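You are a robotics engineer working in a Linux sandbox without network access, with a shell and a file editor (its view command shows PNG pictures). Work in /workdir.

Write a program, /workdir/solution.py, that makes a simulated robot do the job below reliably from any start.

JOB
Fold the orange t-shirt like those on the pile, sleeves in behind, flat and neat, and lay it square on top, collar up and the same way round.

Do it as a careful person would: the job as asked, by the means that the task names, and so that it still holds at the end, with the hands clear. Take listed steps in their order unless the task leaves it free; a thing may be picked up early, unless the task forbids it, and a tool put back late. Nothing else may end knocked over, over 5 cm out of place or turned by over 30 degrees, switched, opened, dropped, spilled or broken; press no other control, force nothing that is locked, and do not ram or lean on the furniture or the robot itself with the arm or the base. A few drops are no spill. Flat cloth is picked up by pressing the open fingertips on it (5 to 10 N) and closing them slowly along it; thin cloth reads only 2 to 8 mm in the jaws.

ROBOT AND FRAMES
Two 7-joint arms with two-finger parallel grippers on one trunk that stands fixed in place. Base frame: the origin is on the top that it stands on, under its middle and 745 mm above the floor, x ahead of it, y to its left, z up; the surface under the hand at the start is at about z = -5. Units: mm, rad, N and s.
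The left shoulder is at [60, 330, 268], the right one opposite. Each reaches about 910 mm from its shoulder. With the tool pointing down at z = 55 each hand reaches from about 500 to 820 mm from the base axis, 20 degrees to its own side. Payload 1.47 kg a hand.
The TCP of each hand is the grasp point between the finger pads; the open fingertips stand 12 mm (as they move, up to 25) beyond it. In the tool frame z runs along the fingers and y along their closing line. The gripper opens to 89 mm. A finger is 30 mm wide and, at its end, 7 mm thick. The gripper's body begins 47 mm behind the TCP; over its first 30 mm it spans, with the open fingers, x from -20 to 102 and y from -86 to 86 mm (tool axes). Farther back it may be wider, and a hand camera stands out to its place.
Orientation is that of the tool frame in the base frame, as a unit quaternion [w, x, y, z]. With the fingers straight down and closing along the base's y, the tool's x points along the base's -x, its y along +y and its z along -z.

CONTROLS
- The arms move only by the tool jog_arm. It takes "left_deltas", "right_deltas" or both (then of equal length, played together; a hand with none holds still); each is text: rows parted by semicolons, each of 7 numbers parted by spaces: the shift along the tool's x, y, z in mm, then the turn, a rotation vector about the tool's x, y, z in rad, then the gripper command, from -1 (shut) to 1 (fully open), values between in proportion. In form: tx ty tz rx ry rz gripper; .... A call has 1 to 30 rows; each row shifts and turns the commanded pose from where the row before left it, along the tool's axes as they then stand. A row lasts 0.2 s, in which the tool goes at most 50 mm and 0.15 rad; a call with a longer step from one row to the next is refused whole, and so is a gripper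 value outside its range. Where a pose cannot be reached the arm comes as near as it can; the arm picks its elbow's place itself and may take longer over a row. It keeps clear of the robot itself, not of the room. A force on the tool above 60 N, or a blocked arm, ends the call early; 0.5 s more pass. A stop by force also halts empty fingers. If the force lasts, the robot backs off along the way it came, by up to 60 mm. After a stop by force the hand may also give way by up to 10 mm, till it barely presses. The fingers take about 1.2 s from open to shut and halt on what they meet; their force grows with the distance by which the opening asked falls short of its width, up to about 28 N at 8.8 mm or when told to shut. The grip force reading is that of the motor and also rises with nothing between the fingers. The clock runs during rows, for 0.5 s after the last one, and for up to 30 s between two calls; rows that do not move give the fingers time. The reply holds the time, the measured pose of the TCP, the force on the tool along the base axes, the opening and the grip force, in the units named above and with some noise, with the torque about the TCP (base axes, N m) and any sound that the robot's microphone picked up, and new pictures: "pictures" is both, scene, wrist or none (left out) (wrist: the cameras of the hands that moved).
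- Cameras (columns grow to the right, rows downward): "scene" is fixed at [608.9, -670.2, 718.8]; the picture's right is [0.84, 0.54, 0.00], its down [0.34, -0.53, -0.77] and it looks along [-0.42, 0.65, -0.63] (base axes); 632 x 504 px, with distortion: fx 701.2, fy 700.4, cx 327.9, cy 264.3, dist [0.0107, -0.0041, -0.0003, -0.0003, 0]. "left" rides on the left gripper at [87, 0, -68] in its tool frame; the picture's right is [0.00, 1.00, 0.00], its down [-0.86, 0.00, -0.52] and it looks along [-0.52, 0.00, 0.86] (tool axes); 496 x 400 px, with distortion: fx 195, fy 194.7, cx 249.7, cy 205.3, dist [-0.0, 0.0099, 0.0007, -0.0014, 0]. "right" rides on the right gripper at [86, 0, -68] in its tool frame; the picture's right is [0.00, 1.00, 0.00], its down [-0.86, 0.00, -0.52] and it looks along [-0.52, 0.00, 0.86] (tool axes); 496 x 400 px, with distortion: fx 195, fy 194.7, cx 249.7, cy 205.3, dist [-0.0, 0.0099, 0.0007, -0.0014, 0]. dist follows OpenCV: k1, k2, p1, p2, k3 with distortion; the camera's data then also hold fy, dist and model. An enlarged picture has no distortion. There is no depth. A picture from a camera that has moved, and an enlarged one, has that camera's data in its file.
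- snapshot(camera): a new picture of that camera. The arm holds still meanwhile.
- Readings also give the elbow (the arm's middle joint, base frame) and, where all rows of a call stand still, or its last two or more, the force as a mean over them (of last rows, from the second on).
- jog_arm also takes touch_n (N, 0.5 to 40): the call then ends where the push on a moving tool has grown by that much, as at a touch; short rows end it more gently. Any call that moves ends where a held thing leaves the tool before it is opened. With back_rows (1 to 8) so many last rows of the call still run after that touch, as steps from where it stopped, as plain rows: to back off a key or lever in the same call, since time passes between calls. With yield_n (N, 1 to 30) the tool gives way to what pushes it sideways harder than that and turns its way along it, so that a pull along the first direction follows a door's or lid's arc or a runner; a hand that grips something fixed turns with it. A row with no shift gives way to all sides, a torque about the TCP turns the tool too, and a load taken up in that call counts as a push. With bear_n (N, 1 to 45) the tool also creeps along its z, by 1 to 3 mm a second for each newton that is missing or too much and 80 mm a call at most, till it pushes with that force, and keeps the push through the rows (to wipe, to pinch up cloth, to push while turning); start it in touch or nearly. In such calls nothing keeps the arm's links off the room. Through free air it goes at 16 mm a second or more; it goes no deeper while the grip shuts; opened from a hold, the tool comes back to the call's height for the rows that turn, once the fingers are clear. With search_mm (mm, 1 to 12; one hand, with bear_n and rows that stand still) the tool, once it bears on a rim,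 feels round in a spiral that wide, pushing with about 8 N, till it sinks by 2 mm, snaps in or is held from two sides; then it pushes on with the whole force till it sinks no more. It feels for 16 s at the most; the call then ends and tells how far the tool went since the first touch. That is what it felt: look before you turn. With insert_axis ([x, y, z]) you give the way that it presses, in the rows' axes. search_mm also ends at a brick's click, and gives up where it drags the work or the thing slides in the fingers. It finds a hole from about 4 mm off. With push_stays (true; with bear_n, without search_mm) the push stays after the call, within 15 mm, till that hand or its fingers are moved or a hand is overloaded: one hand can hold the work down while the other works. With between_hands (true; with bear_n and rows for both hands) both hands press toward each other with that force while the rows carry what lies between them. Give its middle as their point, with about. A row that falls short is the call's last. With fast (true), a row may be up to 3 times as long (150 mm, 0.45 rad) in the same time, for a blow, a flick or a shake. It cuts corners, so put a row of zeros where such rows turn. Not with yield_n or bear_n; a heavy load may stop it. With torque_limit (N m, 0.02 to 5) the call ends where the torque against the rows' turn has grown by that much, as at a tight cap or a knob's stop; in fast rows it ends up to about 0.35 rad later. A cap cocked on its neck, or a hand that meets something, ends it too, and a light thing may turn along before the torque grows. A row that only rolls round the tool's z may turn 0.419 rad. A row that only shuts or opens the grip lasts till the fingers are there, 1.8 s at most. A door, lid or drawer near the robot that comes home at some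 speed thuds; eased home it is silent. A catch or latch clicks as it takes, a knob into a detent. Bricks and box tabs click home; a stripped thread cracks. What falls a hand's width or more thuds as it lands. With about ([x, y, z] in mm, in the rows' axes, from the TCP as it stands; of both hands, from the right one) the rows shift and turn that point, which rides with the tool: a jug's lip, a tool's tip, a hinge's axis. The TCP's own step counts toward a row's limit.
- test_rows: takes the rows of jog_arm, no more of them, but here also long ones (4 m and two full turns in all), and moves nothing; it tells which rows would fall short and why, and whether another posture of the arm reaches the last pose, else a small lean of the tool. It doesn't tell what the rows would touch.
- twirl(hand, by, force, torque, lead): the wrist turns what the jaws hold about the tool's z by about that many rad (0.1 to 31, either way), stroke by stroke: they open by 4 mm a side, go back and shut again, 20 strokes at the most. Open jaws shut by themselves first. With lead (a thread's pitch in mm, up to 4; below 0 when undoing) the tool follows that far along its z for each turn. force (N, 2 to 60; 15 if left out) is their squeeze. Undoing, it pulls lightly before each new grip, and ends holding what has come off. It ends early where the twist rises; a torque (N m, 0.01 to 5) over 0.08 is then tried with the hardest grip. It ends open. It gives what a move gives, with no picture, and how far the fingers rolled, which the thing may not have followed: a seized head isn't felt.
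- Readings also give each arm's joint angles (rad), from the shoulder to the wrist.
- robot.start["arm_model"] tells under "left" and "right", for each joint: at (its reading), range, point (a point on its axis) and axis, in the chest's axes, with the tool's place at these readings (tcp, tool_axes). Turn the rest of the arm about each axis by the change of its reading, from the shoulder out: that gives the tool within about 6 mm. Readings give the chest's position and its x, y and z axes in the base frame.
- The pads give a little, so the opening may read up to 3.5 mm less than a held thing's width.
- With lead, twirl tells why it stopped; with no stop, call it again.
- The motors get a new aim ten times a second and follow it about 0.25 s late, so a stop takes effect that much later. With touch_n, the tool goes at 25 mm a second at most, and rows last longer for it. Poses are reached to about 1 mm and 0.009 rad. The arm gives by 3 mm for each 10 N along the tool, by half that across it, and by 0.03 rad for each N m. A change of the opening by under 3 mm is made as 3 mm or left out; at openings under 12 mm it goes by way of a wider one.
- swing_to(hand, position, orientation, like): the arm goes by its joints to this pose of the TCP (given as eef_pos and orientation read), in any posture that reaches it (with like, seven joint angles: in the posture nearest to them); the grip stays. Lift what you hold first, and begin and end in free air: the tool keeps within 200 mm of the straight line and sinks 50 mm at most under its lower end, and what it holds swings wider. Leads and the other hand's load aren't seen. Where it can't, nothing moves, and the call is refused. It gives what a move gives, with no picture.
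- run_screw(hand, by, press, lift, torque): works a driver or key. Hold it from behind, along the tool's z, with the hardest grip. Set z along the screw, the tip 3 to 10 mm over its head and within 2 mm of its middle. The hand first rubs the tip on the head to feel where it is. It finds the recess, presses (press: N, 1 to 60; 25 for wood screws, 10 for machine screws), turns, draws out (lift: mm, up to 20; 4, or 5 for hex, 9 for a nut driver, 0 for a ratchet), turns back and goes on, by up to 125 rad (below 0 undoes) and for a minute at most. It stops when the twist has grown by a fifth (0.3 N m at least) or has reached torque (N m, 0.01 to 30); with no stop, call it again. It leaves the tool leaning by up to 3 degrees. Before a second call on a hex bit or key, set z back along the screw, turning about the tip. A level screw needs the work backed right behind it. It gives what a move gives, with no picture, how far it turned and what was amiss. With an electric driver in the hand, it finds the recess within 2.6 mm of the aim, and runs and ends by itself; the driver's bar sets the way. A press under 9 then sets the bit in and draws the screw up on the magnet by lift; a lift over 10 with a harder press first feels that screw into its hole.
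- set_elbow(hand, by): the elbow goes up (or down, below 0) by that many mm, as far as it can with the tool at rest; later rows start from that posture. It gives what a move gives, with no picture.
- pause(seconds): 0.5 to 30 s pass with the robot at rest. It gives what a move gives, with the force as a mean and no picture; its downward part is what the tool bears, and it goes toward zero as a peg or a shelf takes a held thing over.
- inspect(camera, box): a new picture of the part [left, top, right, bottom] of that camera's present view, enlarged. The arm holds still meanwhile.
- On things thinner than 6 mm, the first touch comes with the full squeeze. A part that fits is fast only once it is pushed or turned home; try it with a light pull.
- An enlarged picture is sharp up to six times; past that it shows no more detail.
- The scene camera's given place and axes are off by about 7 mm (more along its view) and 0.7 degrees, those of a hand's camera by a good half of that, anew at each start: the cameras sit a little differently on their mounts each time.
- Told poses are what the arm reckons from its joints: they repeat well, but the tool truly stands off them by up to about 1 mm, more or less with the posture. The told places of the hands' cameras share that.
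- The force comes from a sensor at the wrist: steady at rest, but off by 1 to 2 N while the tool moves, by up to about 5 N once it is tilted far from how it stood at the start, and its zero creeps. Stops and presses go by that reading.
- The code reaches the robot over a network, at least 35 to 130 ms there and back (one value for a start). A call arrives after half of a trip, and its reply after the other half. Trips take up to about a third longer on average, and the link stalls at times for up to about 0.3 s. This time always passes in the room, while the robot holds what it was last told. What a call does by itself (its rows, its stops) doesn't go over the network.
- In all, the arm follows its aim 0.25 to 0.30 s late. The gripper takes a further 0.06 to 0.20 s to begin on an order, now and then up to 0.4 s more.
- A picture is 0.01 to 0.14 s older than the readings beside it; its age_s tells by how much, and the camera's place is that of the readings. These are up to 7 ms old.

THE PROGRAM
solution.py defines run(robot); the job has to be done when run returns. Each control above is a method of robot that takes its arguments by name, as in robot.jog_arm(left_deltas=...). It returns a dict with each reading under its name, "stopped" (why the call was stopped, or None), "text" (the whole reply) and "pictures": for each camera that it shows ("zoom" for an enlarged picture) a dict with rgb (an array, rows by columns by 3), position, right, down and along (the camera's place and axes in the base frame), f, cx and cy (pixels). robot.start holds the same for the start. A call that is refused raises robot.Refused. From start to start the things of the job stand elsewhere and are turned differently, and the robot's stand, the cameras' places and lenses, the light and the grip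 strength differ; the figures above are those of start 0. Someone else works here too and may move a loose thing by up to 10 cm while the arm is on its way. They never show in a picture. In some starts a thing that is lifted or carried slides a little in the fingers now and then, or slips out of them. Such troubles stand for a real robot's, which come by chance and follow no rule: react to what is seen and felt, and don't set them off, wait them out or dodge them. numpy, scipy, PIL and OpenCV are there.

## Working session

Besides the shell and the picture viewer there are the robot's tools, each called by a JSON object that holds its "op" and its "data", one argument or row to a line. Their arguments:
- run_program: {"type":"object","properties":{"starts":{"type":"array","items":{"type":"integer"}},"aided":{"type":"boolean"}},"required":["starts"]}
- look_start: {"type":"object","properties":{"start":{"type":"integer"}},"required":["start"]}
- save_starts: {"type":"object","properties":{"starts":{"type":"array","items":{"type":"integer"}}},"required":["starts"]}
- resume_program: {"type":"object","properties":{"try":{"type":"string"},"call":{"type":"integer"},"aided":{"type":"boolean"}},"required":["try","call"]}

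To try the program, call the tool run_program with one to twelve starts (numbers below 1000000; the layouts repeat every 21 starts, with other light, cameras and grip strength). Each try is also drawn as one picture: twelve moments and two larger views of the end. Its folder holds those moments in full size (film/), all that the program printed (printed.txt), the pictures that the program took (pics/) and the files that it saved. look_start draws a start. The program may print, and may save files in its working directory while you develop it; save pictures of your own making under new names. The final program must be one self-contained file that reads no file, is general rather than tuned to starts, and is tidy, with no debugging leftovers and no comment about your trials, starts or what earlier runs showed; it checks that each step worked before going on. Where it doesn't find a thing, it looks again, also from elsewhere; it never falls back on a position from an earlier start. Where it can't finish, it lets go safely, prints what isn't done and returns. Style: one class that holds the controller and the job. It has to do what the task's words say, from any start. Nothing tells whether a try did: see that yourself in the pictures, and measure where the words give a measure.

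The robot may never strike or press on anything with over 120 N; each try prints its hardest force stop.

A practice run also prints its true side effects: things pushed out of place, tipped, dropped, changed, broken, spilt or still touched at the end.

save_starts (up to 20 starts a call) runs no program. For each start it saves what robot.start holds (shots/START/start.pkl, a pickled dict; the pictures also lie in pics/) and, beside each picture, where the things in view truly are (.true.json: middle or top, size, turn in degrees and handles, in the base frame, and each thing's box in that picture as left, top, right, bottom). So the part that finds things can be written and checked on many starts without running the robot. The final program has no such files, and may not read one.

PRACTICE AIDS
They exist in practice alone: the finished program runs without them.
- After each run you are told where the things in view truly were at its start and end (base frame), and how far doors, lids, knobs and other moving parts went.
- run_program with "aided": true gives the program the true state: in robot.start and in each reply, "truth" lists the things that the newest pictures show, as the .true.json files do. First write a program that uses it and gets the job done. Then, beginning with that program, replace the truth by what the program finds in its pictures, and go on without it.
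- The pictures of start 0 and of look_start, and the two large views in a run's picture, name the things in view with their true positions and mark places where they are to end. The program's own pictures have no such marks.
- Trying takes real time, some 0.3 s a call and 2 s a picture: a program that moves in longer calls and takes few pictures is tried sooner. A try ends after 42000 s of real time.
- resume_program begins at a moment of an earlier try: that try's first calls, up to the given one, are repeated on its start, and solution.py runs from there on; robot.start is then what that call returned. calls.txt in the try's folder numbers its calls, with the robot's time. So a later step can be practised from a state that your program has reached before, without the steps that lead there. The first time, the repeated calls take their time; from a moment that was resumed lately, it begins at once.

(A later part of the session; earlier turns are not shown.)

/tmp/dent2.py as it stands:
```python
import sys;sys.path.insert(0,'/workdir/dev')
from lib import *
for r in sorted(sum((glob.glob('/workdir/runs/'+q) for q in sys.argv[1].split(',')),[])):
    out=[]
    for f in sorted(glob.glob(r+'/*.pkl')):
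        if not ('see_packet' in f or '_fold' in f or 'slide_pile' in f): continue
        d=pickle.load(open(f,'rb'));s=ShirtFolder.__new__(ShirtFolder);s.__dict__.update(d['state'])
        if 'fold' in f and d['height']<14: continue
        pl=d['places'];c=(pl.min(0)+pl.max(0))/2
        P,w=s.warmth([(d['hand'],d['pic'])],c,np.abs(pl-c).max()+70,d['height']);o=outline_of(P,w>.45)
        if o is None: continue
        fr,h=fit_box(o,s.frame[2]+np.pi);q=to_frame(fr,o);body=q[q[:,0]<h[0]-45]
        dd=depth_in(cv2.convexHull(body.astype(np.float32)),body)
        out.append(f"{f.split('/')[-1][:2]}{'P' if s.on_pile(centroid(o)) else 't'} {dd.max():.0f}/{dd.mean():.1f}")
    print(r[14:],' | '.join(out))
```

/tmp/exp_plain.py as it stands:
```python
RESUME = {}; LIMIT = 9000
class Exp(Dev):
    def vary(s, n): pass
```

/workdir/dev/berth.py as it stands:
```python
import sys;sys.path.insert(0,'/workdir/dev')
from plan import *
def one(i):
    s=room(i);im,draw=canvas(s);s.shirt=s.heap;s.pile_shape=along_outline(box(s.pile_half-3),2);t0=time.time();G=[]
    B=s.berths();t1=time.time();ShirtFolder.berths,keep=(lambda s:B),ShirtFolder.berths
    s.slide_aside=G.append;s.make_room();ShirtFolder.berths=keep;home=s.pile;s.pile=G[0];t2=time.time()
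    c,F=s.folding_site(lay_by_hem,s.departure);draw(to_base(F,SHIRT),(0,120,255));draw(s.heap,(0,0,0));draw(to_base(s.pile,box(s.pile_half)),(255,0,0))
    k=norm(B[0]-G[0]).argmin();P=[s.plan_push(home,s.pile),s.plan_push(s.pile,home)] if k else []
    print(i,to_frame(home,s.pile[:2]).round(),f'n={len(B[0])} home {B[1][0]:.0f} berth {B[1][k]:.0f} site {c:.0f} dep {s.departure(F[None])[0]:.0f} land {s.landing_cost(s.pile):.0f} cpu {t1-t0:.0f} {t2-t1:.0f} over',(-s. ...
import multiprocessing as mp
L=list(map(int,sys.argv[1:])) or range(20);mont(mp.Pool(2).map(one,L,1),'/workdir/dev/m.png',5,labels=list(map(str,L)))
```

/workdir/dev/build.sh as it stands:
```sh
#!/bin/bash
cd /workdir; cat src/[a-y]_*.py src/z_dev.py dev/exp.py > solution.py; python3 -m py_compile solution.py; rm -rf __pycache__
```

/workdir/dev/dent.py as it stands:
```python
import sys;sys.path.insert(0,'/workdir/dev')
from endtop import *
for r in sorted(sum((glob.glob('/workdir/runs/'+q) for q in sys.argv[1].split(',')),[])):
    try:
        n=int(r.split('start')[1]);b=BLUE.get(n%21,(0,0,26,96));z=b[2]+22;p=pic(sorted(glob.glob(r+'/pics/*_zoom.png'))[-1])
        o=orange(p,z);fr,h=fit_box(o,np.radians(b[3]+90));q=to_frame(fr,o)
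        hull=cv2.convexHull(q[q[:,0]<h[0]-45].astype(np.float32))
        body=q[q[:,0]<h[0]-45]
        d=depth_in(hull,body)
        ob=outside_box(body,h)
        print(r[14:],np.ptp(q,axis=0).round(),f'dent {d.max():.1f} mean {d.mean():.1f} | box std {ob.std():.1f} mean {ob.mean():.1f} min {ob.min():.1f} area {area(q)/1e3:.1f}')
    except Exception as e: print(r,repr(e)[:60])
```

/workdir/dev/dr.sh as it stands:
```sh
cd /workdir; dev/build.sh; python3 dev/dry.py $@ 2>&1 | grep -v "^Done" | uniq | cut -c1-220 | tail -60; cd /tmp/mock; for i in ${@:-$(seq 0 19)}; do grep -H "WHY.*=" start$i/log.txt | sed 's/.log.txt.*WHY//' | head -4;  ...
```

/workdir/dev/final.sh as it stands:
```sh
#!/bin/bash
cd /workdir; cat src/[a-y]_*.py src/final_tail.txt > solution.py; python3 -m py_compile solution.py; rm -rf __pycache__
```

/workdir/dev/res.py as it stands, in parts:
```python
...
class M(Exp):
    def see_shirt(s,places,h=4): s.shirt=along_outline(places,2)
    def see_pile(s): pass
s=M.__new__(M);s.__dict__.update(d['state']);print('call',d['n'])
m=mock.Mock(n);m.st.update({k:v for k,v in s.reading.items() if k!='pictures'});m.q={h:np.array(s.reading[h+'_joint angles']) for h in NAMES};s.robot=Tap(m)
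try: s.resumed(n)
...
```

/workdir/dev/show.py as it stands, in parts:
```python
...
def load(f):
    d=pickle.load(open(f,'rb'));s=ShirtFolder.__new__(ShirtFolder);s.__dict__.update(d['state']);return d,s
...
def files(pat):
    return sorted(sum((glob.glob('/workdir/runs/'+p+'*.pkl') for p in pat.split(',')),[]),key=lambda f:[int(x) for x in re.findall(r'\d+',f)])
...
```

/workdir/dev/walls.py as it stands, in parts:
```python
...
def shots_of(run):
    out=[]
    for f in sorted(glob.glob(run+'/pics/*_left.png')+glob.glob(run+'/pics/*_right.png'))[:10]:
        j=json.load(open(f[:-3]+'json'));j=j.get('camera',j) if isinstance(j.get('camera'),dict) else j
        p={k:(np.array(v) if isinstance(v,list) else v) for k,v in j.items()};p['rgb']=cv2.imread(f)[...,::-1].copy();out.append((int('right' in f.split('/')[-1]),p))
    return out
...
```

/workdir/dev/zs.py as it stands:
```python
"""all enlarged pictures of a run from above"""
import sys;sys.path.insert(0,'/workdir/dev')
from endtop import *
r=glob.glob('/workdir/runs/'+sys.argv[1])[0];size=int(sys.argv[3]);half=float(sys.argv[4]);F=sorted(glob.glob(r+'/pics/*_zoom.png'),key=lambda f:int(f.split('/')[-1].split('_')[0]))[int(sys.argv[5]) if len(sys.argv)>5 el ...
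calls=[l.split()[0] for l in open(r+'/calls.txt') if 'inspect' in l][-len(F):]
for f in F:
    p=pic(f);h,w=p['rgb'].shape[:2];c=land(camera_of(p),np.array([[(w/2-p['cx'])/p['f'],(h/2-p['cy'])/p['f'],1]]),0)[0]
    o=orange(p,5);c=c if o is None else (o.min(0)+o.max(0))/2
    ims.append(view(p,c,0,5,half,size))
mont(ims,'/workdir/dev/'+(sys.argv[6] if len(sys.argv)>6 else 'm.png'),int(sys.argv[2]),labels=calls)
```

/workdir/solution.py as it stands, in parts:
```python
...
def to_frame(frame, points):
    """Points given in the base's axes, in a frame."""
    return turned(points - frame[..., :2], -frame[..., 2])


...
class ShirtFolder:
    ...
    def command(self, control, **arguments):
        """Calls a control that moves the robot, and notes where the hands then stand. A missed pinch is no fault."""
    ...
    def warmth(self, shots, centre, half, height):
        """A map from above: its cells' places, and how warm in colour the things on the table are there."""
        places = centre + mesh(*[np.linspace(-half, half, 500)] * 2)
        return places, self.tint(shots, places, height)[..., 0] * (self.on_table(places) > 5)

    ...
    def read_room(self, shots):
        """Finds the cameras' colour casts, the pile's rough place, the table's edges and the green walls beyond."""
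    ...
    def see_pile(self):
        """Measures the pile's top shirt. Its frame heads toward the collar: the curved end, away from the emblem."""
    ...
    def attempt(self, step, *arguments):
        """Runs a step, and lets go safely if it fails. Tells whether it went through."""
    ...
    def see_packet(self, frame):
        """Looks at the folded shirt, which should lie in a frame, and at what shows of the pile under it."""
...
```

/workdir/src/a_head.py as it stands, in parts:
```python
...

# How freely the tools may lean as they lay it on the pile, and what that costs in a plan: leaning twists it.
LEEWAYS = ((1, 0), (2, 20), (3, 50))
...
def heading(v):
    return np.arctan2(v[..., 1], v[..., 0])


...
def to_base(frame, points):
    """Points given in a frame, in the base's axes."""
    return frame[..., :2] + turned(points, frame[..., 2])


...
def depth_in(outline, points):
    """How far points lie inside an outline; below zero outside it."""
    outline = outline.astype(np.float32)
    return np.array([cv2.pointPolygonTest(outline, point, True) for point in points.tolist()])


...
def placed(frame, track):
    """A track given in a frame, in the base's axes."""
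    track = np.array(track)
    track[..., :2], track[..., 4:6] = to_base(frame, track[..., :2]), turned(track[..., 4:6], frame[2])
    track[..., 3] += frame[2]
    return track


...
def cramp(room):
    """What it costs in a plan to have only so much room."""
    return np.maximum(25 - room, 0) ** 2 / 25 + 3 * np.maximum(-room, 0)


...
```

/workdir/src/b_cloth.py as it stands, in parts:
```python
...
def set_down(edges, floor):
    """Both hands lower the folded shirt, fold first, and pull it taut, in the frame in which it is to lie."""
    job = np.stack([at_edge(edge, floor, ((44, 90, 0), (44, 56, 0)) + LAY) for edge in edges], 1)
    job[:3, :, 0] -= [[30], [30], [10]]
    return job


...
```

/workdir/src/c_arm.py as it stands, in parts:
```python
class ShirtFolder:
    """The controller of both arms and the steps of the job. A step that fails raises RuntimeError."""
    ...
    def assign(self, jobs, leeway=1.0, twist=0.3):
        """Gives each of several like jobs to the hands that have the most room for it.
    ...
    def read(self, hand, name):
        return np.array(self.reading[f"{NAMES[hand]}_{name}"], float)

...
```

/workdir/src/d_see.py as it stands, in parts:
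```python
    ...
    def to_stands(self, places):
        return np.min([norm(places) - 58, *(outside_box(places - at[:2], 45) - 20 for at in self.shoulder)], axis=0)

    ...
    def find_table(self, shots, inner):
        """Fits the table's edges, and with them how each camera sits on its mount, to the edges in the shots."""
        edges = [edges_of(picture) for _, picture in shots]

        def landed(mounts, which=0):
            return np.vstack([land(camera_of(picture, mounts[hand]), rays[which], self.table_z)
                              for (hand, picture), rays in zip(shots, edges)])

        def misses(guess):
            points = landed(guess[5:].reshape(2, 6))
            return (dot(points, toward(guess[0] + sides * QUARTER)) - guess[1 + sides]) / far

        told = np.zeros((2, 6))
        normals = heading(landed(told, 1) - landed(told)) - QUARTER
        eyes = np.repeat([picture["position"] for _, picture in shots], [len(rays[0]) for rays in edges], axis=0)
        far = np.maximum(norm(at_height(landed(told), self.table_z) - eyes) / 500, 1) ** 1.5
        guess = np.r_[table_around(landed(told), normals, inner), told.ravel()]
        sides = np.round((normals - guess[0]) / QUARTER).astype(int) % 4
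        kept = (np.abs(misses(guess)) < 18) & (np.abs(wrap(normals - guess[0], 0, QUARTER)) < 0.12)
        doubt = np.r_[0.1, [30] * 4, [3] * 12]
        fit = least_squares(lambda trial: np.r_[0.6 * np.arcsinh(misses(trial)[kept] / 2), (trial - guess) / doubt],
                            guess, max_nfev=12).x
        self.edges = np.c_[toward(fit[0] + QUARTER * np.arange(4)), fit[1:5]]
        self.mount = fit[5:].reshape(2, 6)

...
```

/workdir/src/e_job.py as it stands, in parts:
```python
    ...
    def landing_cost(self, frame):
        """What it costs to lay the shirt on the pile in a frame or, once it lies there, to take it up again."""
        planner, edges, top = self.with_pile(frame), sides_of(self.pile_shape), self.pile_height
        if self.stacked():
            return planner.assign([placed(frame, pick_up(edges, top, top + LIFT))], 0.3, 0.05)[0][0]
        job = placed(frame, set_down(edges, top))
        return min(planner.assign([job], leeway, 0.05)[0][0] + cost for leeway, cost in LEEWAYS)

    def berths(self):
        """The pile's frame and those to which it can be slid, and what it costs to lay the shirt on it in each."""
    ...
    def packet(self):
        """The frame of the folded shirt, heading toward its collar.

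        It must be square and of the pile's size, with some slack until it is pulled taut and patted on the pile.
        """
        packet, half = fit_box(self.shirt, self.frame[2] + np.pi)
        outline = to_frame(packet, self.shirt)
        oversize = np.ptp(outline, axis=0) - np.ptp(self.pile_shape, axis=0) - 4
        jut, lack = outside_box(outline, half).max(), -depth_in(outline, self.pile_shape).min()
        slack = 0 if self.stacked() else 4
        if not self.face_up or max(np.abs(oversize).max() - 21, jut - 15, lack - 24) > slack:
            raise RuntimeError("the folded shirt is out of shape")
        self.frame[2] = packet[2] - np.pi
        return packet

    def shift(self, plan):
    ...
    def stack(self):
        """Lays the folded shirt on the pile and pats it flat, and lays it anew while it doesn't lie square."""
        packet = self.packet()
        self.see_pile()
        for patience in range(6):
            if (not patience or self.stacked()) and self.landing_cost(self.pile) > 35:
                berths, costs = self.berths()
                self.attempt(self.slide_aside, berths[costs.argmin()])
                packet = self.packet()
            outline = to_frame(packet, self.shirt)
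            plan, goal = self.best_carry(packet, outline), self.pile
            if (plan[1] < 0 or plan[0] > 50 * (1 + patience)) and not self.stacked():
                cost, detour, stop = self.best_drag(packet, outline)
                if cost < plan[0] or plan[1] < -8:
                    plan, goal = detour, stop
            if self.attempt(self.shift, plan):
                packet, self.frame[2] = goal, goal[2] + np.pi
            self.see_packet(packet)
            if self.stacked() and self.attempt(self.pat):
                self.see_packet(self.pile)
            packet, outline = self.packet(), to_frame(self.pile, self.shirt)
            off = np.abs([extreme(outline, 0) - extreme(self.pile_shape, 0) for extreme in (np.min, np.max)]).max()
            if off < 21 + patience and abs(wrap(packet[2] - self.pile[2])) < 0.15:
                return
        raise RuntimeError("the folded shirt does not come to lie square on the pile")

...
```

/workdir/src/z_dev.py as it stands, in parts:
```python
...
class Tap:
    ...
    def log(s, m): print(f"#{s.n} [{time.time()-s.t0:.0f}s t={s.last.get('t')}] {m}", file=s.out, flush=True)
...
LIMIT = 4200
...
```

View /workdir/dev/m.png

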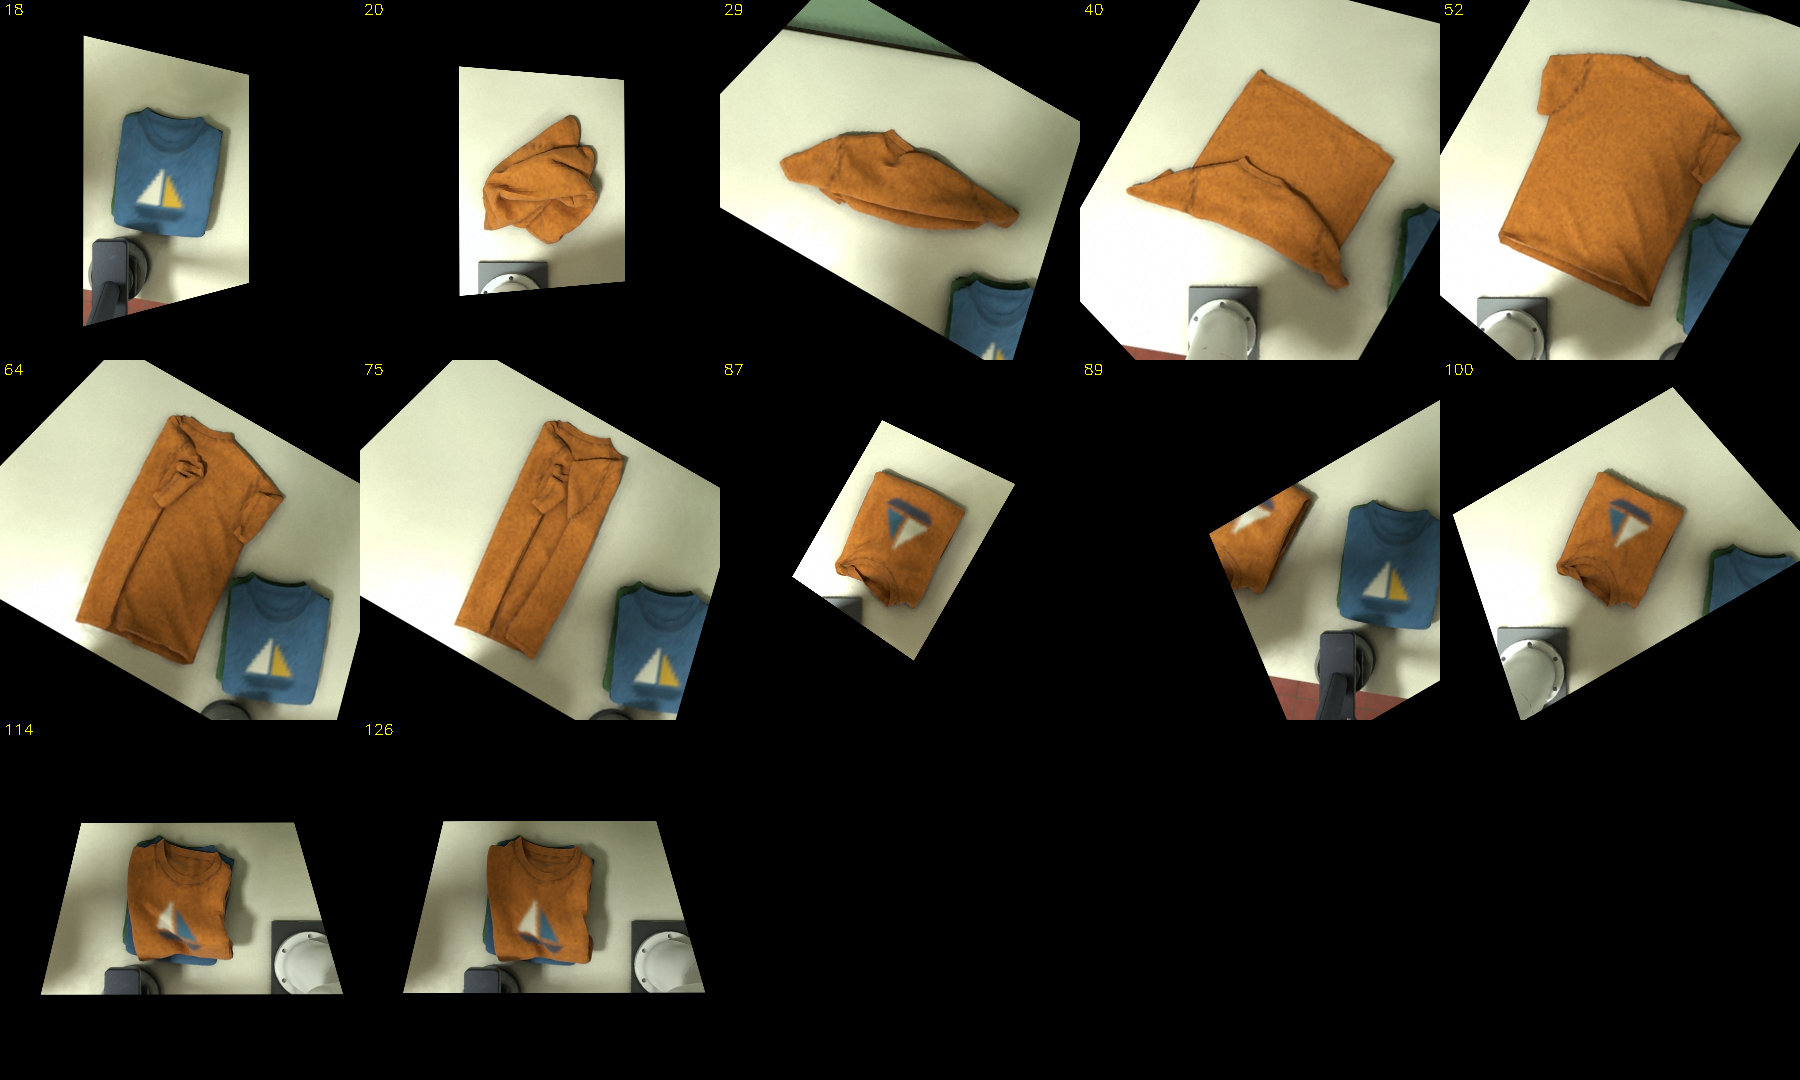

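```bash
cd /workdir && cat dev/ed.py && python3 - <<'EOF'
import re
def sub(f,a,b):
    s=open(f).read();assert s.count(a)==1,(a,s.count(a));open(f,'w').write(s.replace(a,b))
sub('src/e_job.py','''        job = placed(frame, set_down(edges, top))
        return min(planner.assign([job], leeway, 0.05)[0][0] + cost for leeway, cost in LEEWAYS)
''','''        job = placed(frame, set_down(edges, top))
        brushing = cramp(2 * self.to_stands(to_base(frame, self.pile_shape - (RUN_IN, 0))).min() + 10)
        return brushing + min(planner.assign([job], leeway, 0.05)[0][0] + cost for leeway, cost in LEEWAYS)
''')
sub('src/b_cloth.py','job[:3, :, 0] -= [[30], [30], [10]]','job[:3, :, 0] -= [[RUN_IN], [RUN_IN], [RUN_IN / 3]]')
sub('src/a_head.py','''# How freely the tools may lean as they lay it''','''# How far short of its place the folded shirt comes down, to be drawn onto the pile.
RUN_IN = 30

# How freely the tools may lean as they lay it''')
sub('src/e_job.py','''        It must be square and of the pile's size, with some slack until it is pulled taut and patted on the pile.
''','''        It must be smooth, square and of the pile's size, with some slack until it is pulled taut and patted.
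''')
sub('src/e_job.py','''            raise RuntimeError("the folded shirt is out of shape")
''','''            raise RuntimeError("the folded shirt is out of shape")
        if waviness(outline[outline[:, 0] < half[0] - 45]) > 2.3 + slack / 5:
            raise RuntimeError("the folded shirt is rumpled")
''')
EOF
grep -n "^def find_hem" src/*.py
```

```text
def sub(f,a,b):
    f='/workdir/'+f;s=open(f).read();assert a in s,a;open(f,'w').write(s.replace(a,b))
def span(f,a,b,new):
    f='/workdir/'+f;s=open(f).read();i=s.index(a);j=s.index(b,i+1) if b else len(s);open(f,'w').write(s[:i]+new+s[j:])
src/b_cloth.py:14:def find_hem(outline):
```

```bash
cd /workdir && python3 - <<'EOF'
import sys;sys.path.insert(0,'dev')
from ed import *
sub('src/b_cloth.py','def find_hem(outline):','''def waviness(edge):
    """How far the points of an edge lie inside a string drawn taut round them, on average."""
    return depth_in(cv2.convexHull(edge.astype(np.float32)), edge).mean()


def find_hem(outline):''')
sub('src/d_see.py','0.6 * np.arcsinh','0.2 * np.arcsinh')
EOF
cat dev/walls.py; time python3 dev/berth.py 18 39 4 25
```

```text
import sys;sys.path.insert(0,'/workdir/dev')
from show import *
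def shots_of(run):
    out=[]
    for f in sorted(glob.glob(run+'/pics/*_left.png')+glob.glob(run+'/pics/*_right.png'))[:10]:
        j=json.load(open(f[:-3]+'json'));j=j.get('camera',j) if isinstance(j.get('camera'),dict) else j
        p={k:(np.array(v) if isinstance(v,list) else v) for k,v in j.items()};p['rgb']=cv2.imread(f)[...,::-1].copy();out.append((int('right' in f.split('/')[-1]),p))
    return out
if __name__=='__main__':
  rows=[]
  for f in files('06[0-9]*/01_,07[0-9]*/01_,08*/01_'):
    d,s=load(f);run=f.rsplit('/',1)[0];n=int(run.split('start')[1]);sh=shots_of(run)
    if len(sh)<10: continue
    r=[]
    for side,edge in enumerate(s.edges):
        span=np.linspace(-s.edges[side-1,2],s.edges[side-3,2],40)
        t=s.tint(sh,turned(mesh(edge[2]+np.arange(40,140,10),span),heading(edge)),0);seen=(t!=0).any(-1)
        r.append((wrap(heading(edge),.4),f"{heading(edge):4.1f}: g{np.mean(t[...,1]-t[...,0]/2>.07):.2f} w{np.mean(t[...,0]>.2):.2f} s{seen.mean():.2f} med({np.median(t[seen][:,0]):5.2f},{np.median(t[seen][:,1]):5.2f})"))
    rows.append((n%21,run[14:],' | '.join(x[1] for x in sorted(r))))
  for r in sorted(rows): print(r[0],r[1].replace('_start',' ').ljust(10),r[2])
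18 [0. 0.] n=7 home 360 berth 360 site 269 dep 48 land 115 cpu 14 16 over [-213. -184.]
39 [0. 0.] n=7 home 317 berth 317 site 271 dep 41 land 115 cpu 14 16 over [-213. -183.]
25 [0. 0.] n=25 home 37 berth 37 site 79 dep 17 land 13 cpu 17 13 over [ -91. -139.]
4 [0. 0.] n=24 home 38 berth 38 site 67 dep 16 land 13 cpu 17 14 over [ -68. -118.]
real	1m37.957s
user	3m6.440s
sys	0m5.887s
```

View /workdir/dev/m.png

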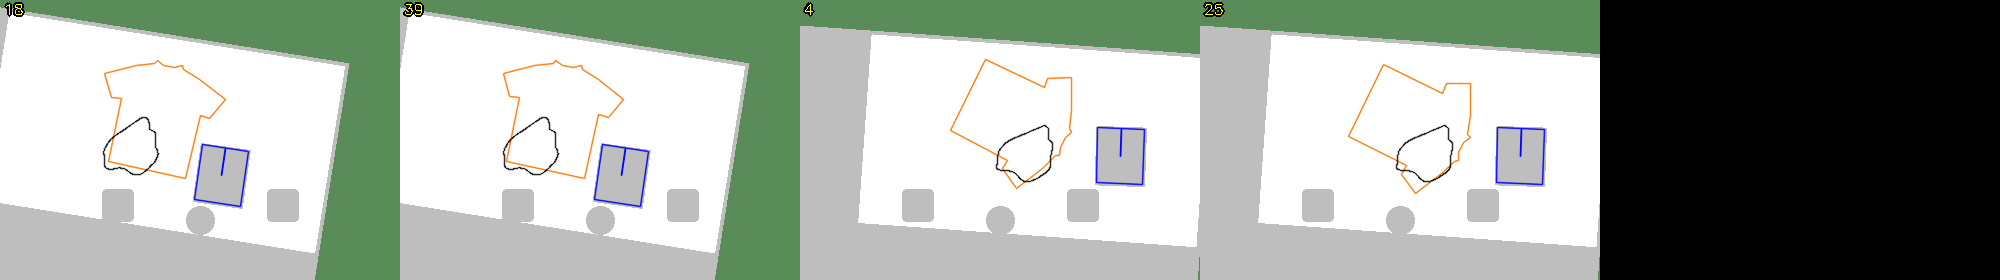

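```bash
cd /workdir && python3 - <<'EOF'
import sys;sys.path.insert(0,'dev')
from ed import *
sub('src/e_job.py','''        It must be smooth, square and of the pile's size, with some slack until it is pulled taut and patted.
''','''        It must be square and of the pile's size, with some slack until it is pulled taut and patted on the pile.
''')
sub('src/e_job.py','''        if waviness(outline[outline[:, 0] < half[0] - 45]) > 2.3 + slack / 5:
            raise RuntimeError("the folded shirt is rumpled")
''','')
sub('src/e_job.py','''            if off < 21 + patience and abs(''','''            smooth = waviness(outline[outline[:, 0] < outline[:, 0].max() - 55]) < 2.2 + patience / 20
            if smooth and off < 21 + patience and abs(''')
sub('src/e_job.py','''and lays it anew while it doesn't lie square."""''','''and lays it anew until it lies smooth and square."""''')
sub('src/e_job.py','''does not come to lie square on the pile''','''does not come to lie smooth and square on the pile''')
EOF
sed -i 's/q\[:,0\]<h\[0\]-45/q[:,0]<q[:,0].max()-55/g' dev/dent.py /tmp/dent2.py; python3 dev/dent.py '082*' | cut -c1-60;  python3 /tmp/dent2.py '077*,078*,079*,080*' | grep -o "P [0-9]*/[0-9.]*" | cut -d/ -f2 | sort -n | tail -8 | xargs; sed -n '1,14p;120,130p' runs/082_start84018/calls.txt | cut -c1-200; ls runs/082_start84018/pics | grep zoom.png | xargs; grep LOOK runs/080_start63018/log.txt | head -2;grep LOOK runs/078_start21018/log.txt | head -2; ls runs/080_start63018/*.pkl | head -12; cat dev/exp_resume.py
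```

```text
082_start84001 [232. 189.] dent 2.5 mean 0.6 | box std 1.8 m
082_start84002 [216. 186.] dent 2.6 mean 0.7 | box std 2.1 m
082_start84003 [235. 194.] dent 2.6 mean 0.4 | box std 2.4 m
082_start84005 [236. 196.] dent 2.3 mean 0.4 | box std 2.2 m
082_start84006 [225. 192.] dent 6.5 mean 1.4 | box std 2.5 m
082_start84010 [218. 186.] dent 4.4 mean 0.8 | box std 3.1 m
082_start84012 [221. 186.] dent 5.0 mean 1.0 | box std 2.4 m
082_start84014 [228. 179.] dent 3.3 mean 0.7 | box std 3.1 m
082_start84015 [230. 188.] dent 3.7 mean 0.7 | box std 1.8 m
082_start84016 [230. 191.] dent 4.6 mean 1.1 | box std 2.3 m
082_start84018 [214. 180.] dent 10.6 mean 2.7 | box std 4.2 
082_start84019 [226. 189.] dent 3.5 mean 0.7 | box std 1.8 m
1.4 1.4 1.6 1.6 1.6 1.7 1.7 1.7
1 2.0 s jog_arm
2 5.0 s jog_arm
3 8.0 s jog_arm
4 11.0 s jog_arm
5 14.0 s jog_arm
6 18.7 s jog_arm
7 21.1 s swing_to
8 25.5 s swing_to
9 26.5 s jog_arm
10 32.0 s jog_arm
11 33.2 s jog_arm
12 38.0 s swing_to
13 39.0 s jog_arm
14 43.3 s jog_arm
120 431.7 s jog_arm
121 434.4 s jog_arm
122 437.7 s swing_to
123 439.6 s swing_to
124 440.6 s swing_to
125 442.4 s jog_arm
126 442.5 s inspect
026_zoom.png 029_zoom.png 042_zoom.png 056_zoom.png 071_zoom.png 086_zoom.png 098_zoom.png 112_zoom.png 114_zoom.png 127_zoom.png 143_zoom.png 156_zoom.png
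#17 [66s t=None] LOOK 01_see_pile z=-10.0 None
#19 [349s t=None] LOOK 02_spread z=-10.0 None
#20 [76s t=None] LOOK 01_see_pile z=-10.4 own=[[311, 272, -8], [258, 312, -8], [224, 337, -4], [381, 229, -9]] neck=[248, 377, -8] open=0.24 top=63.0
#22 [475s t=None] LOOK 02_spread z=-10.4 own=[[311, 272, -8], [258, 312, -8], [224, 337, -4], [381, 229, -9]] neck=[248, 377, -8] open=0.24 top=63.0
runs/080_start63018/01_see_pile.pkl
runs/080_start63018/02_spread.pkl
runs/080_start63018/03_trail_out.pkl
runs/080_start63018/04_free_hem.pkl
runs/080_start63018/05_turn_over.pkl
runs/080_start63018/06_fold.pkl
runs/080_start63018/07_fold.pkl
runs/080_start63018/08_fold.pkl
runs/080_start63018/09_see_pile.pkl
runs/080_start63018/10_see_packet.pkl
runs/080_start63018/11_see_packet.pkl
runs/080_start63018/12_see_packet.pkl
RESUME = {63018: "080_start63018/07_", 42014: "079_start42014/10_"}; LIMIT = 9000
class Exp(Dev):
    saved = None
    def vary(s, n): pass
    def look(s, places, height=4.0, margin=50.0):
        if s.saved is None: return super().look(places, height, margin)
        d, s.saved = s.saved, None; places = d["places"]
        centre = (places.min(0) + places.max(0)) / 2
        places = places[np.argmax(places @ toward(np.arange(16) * np.pi / 8).T, axis=0)]
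        return s.warmth([(d["hand"], d["pic"])], centre, np.abs(places + margin * unit(places - centre) - centre).max() + 30, d["height"])
    def resumed(s, n):
        s.saved = d = pickle.load(open(glob.glob(f"/workdir/runs/{RESUME[n]}*.pkl")[0], "rb"))
        s.see_shirt(d["places"], 8); s.lies_as(2)
        s.attempt(s.fold_once, s.next_fold(2, to_frame(s.frame, s.shirt), s.frame), THICK)
        s.see_shirt(to_base(s.frame, s.shape(3)), 14); s.lies_as(3); s.packet()
```

```bash
cd /workdir && cat > dev/exp.py <<'EOF'
RESUME = {84018: "080_start63018/11_"}; LIMIT = 9000
def pic(f):
    j=json.load(open(f[:-3]+'json'));j=j.get('camera',j) if isinstance(j.get('camera'),dict) else j
    p={k:(np.array(v) if isinstance(v,list) else v) for k,v in j.items()};p['rgb']=cv2.imread(f)[...,::-1].copy();return p
class Exp(Dev):
    saved = None
    def vary(s, n): pass
    def look(s, places, height=4.0, margin=50.0):
        if s.saved is None: return super().look(places, height, margin)
        return s.warmth([s.saved], places.mean(0), 240, height)
    def setup(s):
        run = "/workdir/runs/082_start84018"
        shots = [(int('right' in f.split('/')[-1]), pic(f)) for f in sorted(glob.glob(run+'/pics/*_left.png')+glob.glob(run+'/pics/*_right.png'))[:10]]
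        s.read_room(shots); s.jams = []
        s.saved = (1, pic(run + "/pics/114_zoom.png")); s.see_pile(); s.saved = None
        s.way_back = [s.pile]; s.frame[2] = s.pile[2] + np.pi
        s.robot.log(f"PILE {s.pile} {s.pile_half} {s.pile_height}")
    def resumed(s, n):
        s.setup(); s.see_pile = lambda: None
        s.command(s.robot.pause, seconds=0.5)
        s.see_packet(s.pile)
        o = to_frame(s.pile, s.shirt); s.robot.log(f"WAVY {waviness(o[o[:, 0] < o[:, 0].max() - 55]):.2f}")
        print(s.attempt(s.stack))
        for frame in reversed(s.way_back):
            any(s.attempt(s.slide_pile, frame) for _ in range(2))
EOF
bash dev/build.sh; cd /tmp && python3 - <<'EOF'
exec(open('/workdir/solution.py').read())
d=pickle.load(open('/workdir/runs/080_start63018/11_see_packet.pkl','rb'));s=Exp.__new__(Exp);s.__dict__.update(d['state'])
class T: log=print
s.robot=T;print(s.pile,s.pile_half);s.setup()
EOF
```

```text
[ 1.71672113e+02 -8.74512475e+01 -1.31943849e-01] [111.6454025   93.24664202]
WALLS [(-1.7, 486), (-0.2, 712)]
PILE [ 1.71611130e+02 -8.84448489e+01 -1.43287625e-01] [109.59780297  91.38668776] 38.10059998200053
```

{"op": "resume_program", "data": {
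  "try": "082_start84018",
  "call": 126
}}

```text
start 84018: the program ran to its end; ended at 448 s after 4 calls; force stops 0; side effects: none; picture: runs/087_start84018/film.png
truly, at the start (base frame, mm): orange t-shirt middle [292.0, 271.0, 16.0], its own corners (two of the hem, then the upper outer ends) [[311.0, 272.0, -8.0], [258.0, 312.0, -8.0], [224.0, 337.0, -4.0], [381.0, 229.0, -9.0]], the middle of its top edge [248.0, 377.0, -8.0], 24% lying open; folded blue t-shirt middle [178.0, -85.0, 22.0], turned -98.0 degrees
truly, at the end (base frame, mm): orange t-shirt middle [161.0, -88.0, 46.0], its own corners (two of the hem, then the upper outer ends) [[235.0, -72.0, 42.0], [213.0, -128.0, 39.0], [144.0, -86.0, 49.0], [221.0, -62.0, 56.0]], the middle of its top edge [272.0, -104.0, 34.0], 24% lying open
failed: AttributeError("Can't get local object 'Exp.resumed.<locals>.<lambda>'")
```

```bash
cd /workdir && python3 - <<'EOF'
import sys;sys.path.insert(0,'dev')
from ed import *
sub('dev/exp.py','s.setup(); s.see_pile = lambda: None','s.setup()')
sub('dev/exp.py','    def setup(s):','    def see_pile(s):\n        if s.saved: super().see_pile()\n    def setup(s):')
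EOF
bash dev/build.sh
```

```text
(no output)
```

{"op": "resume_program", "data": {
  "try": "082_start84018",
  "call": 126
}}

```text
start 84018: the program ran to its end; ended at 569 s after 44 calls; force stops 0; side effects: none; picture: runs/088_start84018/film.png
truly, at the start (base frame, mm): orange t-shirt middle [292.0, 271.0, 16.0], its own corners (two of the hem, then the upper outer ends) [[311.0, 272.0, -8.0], [258.0, 312.0, -8.0], [224.0, 337.0, -4.0], [381.0, 229.0, -9.0]], the middle of its top edge [248.0, 377.0, -8.0], 24% lying open; folded blue t-shirt middle [178.0, -85.0, 22.0], turned -98.0 degrees
truly, at the end (base frame, mm): orange t-shirt middle [173.0, -76.0, 47.0], its own corners (two of the hem, then the upper outer ends) [[242.0, -65.0, 40.0], [218.0, -132.0, 38.0], [153.0, -72.0, 49.0], [234.0, -60.0, 55.0]], the middle of its top edge [282.0, -109.0, 34.0], 25% lying open
True
```

```bash
cd /workdir && grep -v "^#[0-9]* \[[^]]*\]   " runs/088_start84018/log.txt | cut -c1-200; python3 dev/zs.py 088_start84018 4 440 200
```

```text
#112 [1s t=442.5] WALLS [(-1.7, 486), (-0.2, 712)]
#112 [1s t=442.5] PILE [ 1.71611130e+02 -8.84448489e+01 -1.43287625e-01] [109.59780297  91.38668776] 38.10059998200053
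#114 [6s t=446.8] POSTURE off by 0.28 wanted [ 0.4 -0.   0.   1.2 -0.   2.   1.3]
#115 [7s t=447.6] POSTURE off by 0.11 wanted [ 1.5 -0.1  0.   1.4 -0.   1.8  1.5]
#116 [7s t=None] LOOK 12_see_packet z=-10.0 None
#116 [7s t=None] WAVY 2.73
#116 [7s t=None] PACKET [ 1. -2.] 0.13 over [1. 5.] jut 9 lack 18 edges [ -3.   9.  -2. -15.]
#116 [19s t=None] SLIDE [ 1.738e+02 -8.778e+01 -1.300e-01] to [ 2.3842e+02  1.0149e+02 -1.3000e-01]
#116 [19s t=None] HOLD room=15 cost=22 0:[156.0, -228.0] yaw=1.4 tilt=0.14,0.14 j3=0.1
#119 [31s t=464.6] POSTURE off by 0.28 wanted [ 0.4 -0.   0.   1.2 -0.   2.   1.3]
#123 [66s t=477.8] POSTURE off by 0.20 wanted [ 0.4 -0.   0.   1.2 -0.   2.   1.3]
#126 [69s t=None] LOOK 13_slide_pile z=-10.0 None
#126 [69s t=None] SLID [-13.34   1.65   0.12]
#126 [69s t=None] PACKET [ 1. -3.] 0.15 over [3. 5.] jut 8 lack 17 edges [ -3.   8.  -4. -16.]
#126 [76s t=None] HOLD room=6 cost=26 0:[228.0, 170.0] yaw=0.1 tilt=0.36,0.24 j3=0.4 1:[247.0, 35.0] yaw=0.1 tilt=0.41,0.37 j3=0.2
#138 [293s t=None] LOOK 14_see_packet z=-10.0 None
#138 [293s t=None] HOLD room=31 cost=0 1:[229.0, 109.0] yaw=0.0 tilt=0.00,0.00 j3=0.0
#146 [481s t=548.4] POSTURE off by 0.15 wanted [ 0.4 -0.   0.   1.2 -0.   2.   1.4]
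#148 [483s t=None] LOOK 15_see_packet z=-10.0 None
#148 [483s t=None] PACKET [0. 4.] -0.00 over [-5.  9.] jut 9 lack 14 edges [ 0.  7.  5. -2.]
#148 [483s t=None] SLIDE [219.01 108.52   0.  ] to [ 1.738e+02 -8.778e+01 -1.300e-01]
#148 [483s t=None] HOLD room=20 cost=2 1:[219.0, 250.0] yaw=1.6 tilt=0.35,0.35 j3=0.0
#154 [530s t=566.7] POSTURE off by 0.30 wanted [-0.2 -0.   0.   1.2 -0.   2.  -0.2]
#156 [532s t=None] LOOK 16_slide_pile z=-10.0 None
#156 [532s t=None] SLID [1.237e+01 3.400e-01 1.000e-02]
#156 [532s t=None] SLIDE [ 1.8617e+02 -8.7440e+01 -1.2000e-01] to [ 1.7161e+02 -8.8440e+01 -1.4000e-01]
#156 [532s t=None] SLID [14.55  1.    0.03]
```

View /workdir/dev/m.png

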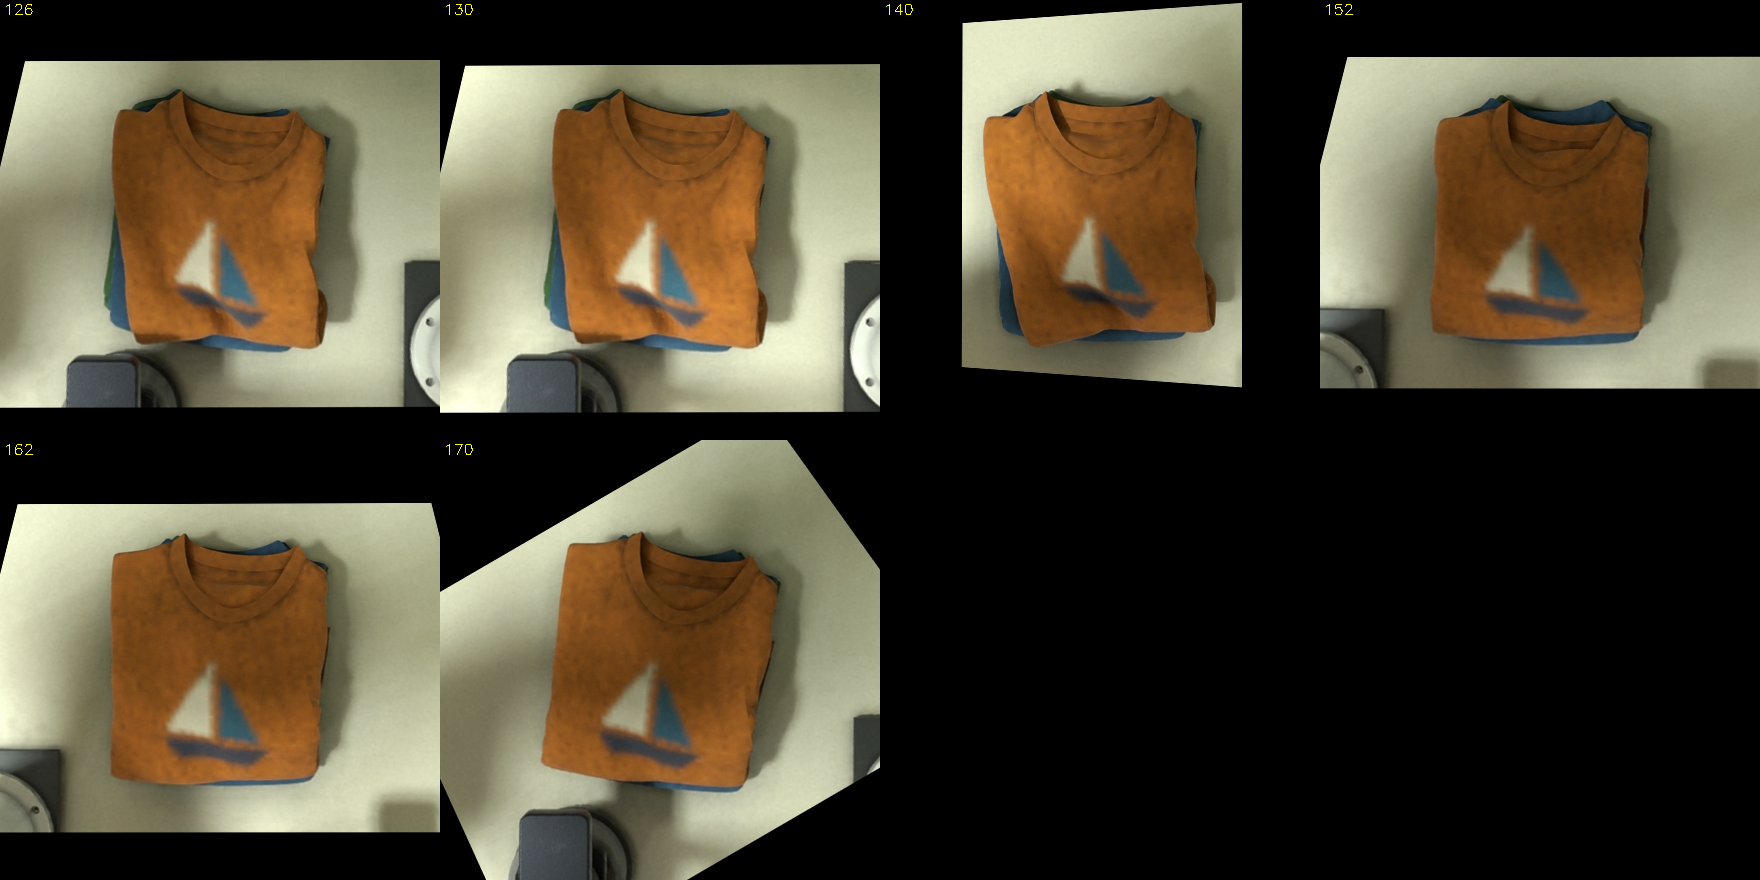

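```bash
cd /workdir && cp dev/exp.py dev/exp088.py && cp /tmp/exp_plain.py dev/exp.py && cat > /tmp/rr.py <<'EOF'
import sys,os;os.environ['OMP_NUM_THREADS']=os.environ['OPENBLAS_NUM_THREADS']='1';sys.path.insert(0,'/workdir/dev')
from walls import *
def one(f):
    d,s=load(f);run=f.rsplit('/',1)[0];n=int(run.split('start')[1]);sh=shots_of(run)
    if len(sh)<10: return None
    s.edges=s.walls=np.zeros((0,3));s.mount=np.zeros((2,6))
    ShirtFolder.read_room(s,sh)
    return n%21,' '.join(f"{heading(w):.2f}/{w[2]:.0f}" for w in sorted(s.walls,key=heading))+f" m{np.abs(s.mount).max():.0f}"
import multiprocessing as mp
R=[r for r in mp.Pool(2).map(one,files('069*/01_,07[7-9]*/01_,080*/01_'),1) if r]
for k in range(21): print(k,' | '.join(r[1] for r in R if r[0]==k))
EOF
time python3 /tmp/rr.py; bash dev/dr.sh 18 12
```

```text
0 -1.41/986 0.17/699 m4 | -1.40/990 0.17/701 m4
1 1.51/573 3.08/235 m5 | 1.51/568 3.08/230 m5 | 1.51/574 3.08/229 m5
2 -0.85/1012 0.72/533 m5 | -0.85/1015 0.72/534 m10 | -0.85/1017 0.72/534 m6 | -0.85/1012 0.72/534 m6 | -0.85/1019 0.72/537 m3 | -0.85/1014 0.72/533 m6
3 1.49/784 3.06/288 m4 | 1.49/777 3.06/277 m4 | 1.49/781 3.06/284 m5
4 -1.64/807 -0.07/721 m3
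5 0.69/965 2.26/411 m6 | 0.68/970 2.25/420 m8 | 0.69/964 2.26/408 m7 | 0.68/963 2.25/412 m6
6 -0.86/1046 0.71/529 m4 | -0.86/1044 0.71/526 m6 | -0.86/1047 0.71/527 m7 | -0.86/1045 0.71/531 m11
7 1.40/835 2.97/238 m6 | 1.40/839 2.97/244 m5
8 1.39/851 2.96/240 m7
9 -1.62/807 -0.05/725 m3 | -1.62/804 -0.05/722 m6
10 -2.94/222 1.78/546 m6 | -2.93/222 1.78/544 m5
11 1.39/933 2.96/235 m3 | 1.39/930 2.96/232 m6
12 1.53/558 3.10/273 m8 | 1.53/553 3.10/258 m5 | 1.53/558 3.10/265 m5 | 1.53/552 3.10/261 m5
13 1.51/775 3.08/217 m6
14 1.02/948 2.59/363 m4 | 1.02/947 2.59/364 m4 | 1.03/942 2.60/354 m11 | 1.02/947 2.59/365 m5
15 -0.80/919 0.77/534 m5 | -0.80/919 0.77/533 m7 | -0.80/919 0.77/535 m7 | -0.81/920 0.76/537 m3
16 -1.60/903 -0.03/681 m4 | -1.60/906 -0.03/683 m3 | -1.60/906 -0.03/682 m8 | -1.61/902 -0.03/683 m5
17 -1.38/862 0.19/703 m6 | -1.38/860 0.19/703 m4
18 -1.74/482 -0.16/713 m4 | -1.74/487 -0.16/715 m3 | -1.74/483 -0.16/712 m6 | -1.74/483 -0.17/713 m8
19 1.46/628 3.03/261 m5 | 1.46/626 3.03/261 m3 | 1.46/632 3.03/265 m4 | 1.46/632 3.03/263 m3
20 1.55/526 3.12/245 m3
The orange shirt lies folded on the pile.
18 t 242.7 calls 116 cpu 171 rooms 28/0 34/0 9/16 16/11 11/9 2/42 18/17 7/78 20/1 24/0 sites 515 293 35 4 243 least [-13.   0.   6.] [ 87. 113.  78.]
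The orange shirt lies folded on the pile.
12 t 261.7 calls 127 cpu 171 rooms 25/0 29/0 6/18 6/21 17/14 14/9 11/23 35/0 8/72 13/13 16/7 sites 302 311 68 25 323 least [-15. -15.  11.] [84. 84. 86.]
start18 fold_once L:lock3@11/21=2 L:edge0@11/21=4 arms23-9@19/21=10 L:own3@18/21=16
start18 logged R:lock7@2/28=6 arms13-15@27/28=7 R:pile1@2/28=7 L:lean0@15/28=15
start12 logged arms15-14@28/29=12 R:lock3@1/29=16 R:lean0@5/29=18
real	0m47.554s
user	1m24.535s
sys	0m6.954s
```

```bash
cd /workdir && bash dev/final.sh && cp solution.py old/final_089.py && rm -rf old/src_089 && cp -r src old/src_089 && diff old/final_082.py solution.py; awk 'length>120' solution.py | wc -l; python3 -m pyflakes solution.py 2>&1 | head; grep -n "open(\|pickle\|truth\|import os" solution.py; tail -8 solution.py
```

```text
80a81,83
> # How far short of its place the folded shirt comes down, to be drawn onto the pile.
> RUN_IN = 30
> 
336a340,344
> def waviness(edge):
>     """How far the points of an edge lie inside a string drawn taut round them, on average."""
>     return depth_in(cv2.convexHull(edge.astype(np.float32)), edge).mean()
> 
> 
516c524
<     job[:3, :, 0] -= [[30], [30], [10]]
---
>     job[:3, :, 0] -= [[RUN_IN], [RUN_IN], [RUN_IN / 3]]
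981c989
<         fit = least_squares(lambda trial: np.r_[0.6 * np.arcsinh(misses(trial)[kept] / 2), (trial - guess) / doubt],
---
>         fit = least_squares(lambda trial: np.r_[0.2 * np.arcsinh(misses(trial)[kept] / 2), (trial - guess) / doubt],
1175c1183,1184
<         return min(planner.assign([job], leeway, 0.05)[0][0] + cost for leeway, cost in LEEWAYS)
---
>         brushing = cramp(2 * self.to_stands(to_base(frame, self.pile_shape - (RUN_IN, 0))).min() + 10)
>         return brushing + min(planner.assign([job], leeway, 0.05)[0][0] + cost for leeway, cost in LEEWAYS)
1565c1574
<         """Lays the folded shirt on the pile and pats it flat, and lays it anew while it doesn't lie square."""
---
>         """Lays the folded shirt on the pile and pats it flat, and lays it anew until it lies smooth and square."""
1586c1595,1596
<             if off < 21 + patience and abs(wrap(packet[2] - self.pile[2])) < 0.15:
---
>             smooth = waviness(outline[outline[:, 0] < outline[:, 0].max() - 55]) < 2.2 + patience / 20
>             if smooth and off < 21 + patience and abs(wrap(packet[2] - self.pile[2])) < 0.15:
1588c1598
<         raise RuntimeError("the folded shirt does not come to lie square on the pile")
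---
>         raise RuntimeError("the folded shirt does not come to lie smooth and square on the pile")
0
python3.13: No module named pyflakes
        if stacked:
            print("The orange shirt lies folded on the pile.")
        else:
            print("Not done: the orange shirt does not lie neatly folded on the pile.")


def run(robot):
    ShirtFolder(robot).do_job()
```

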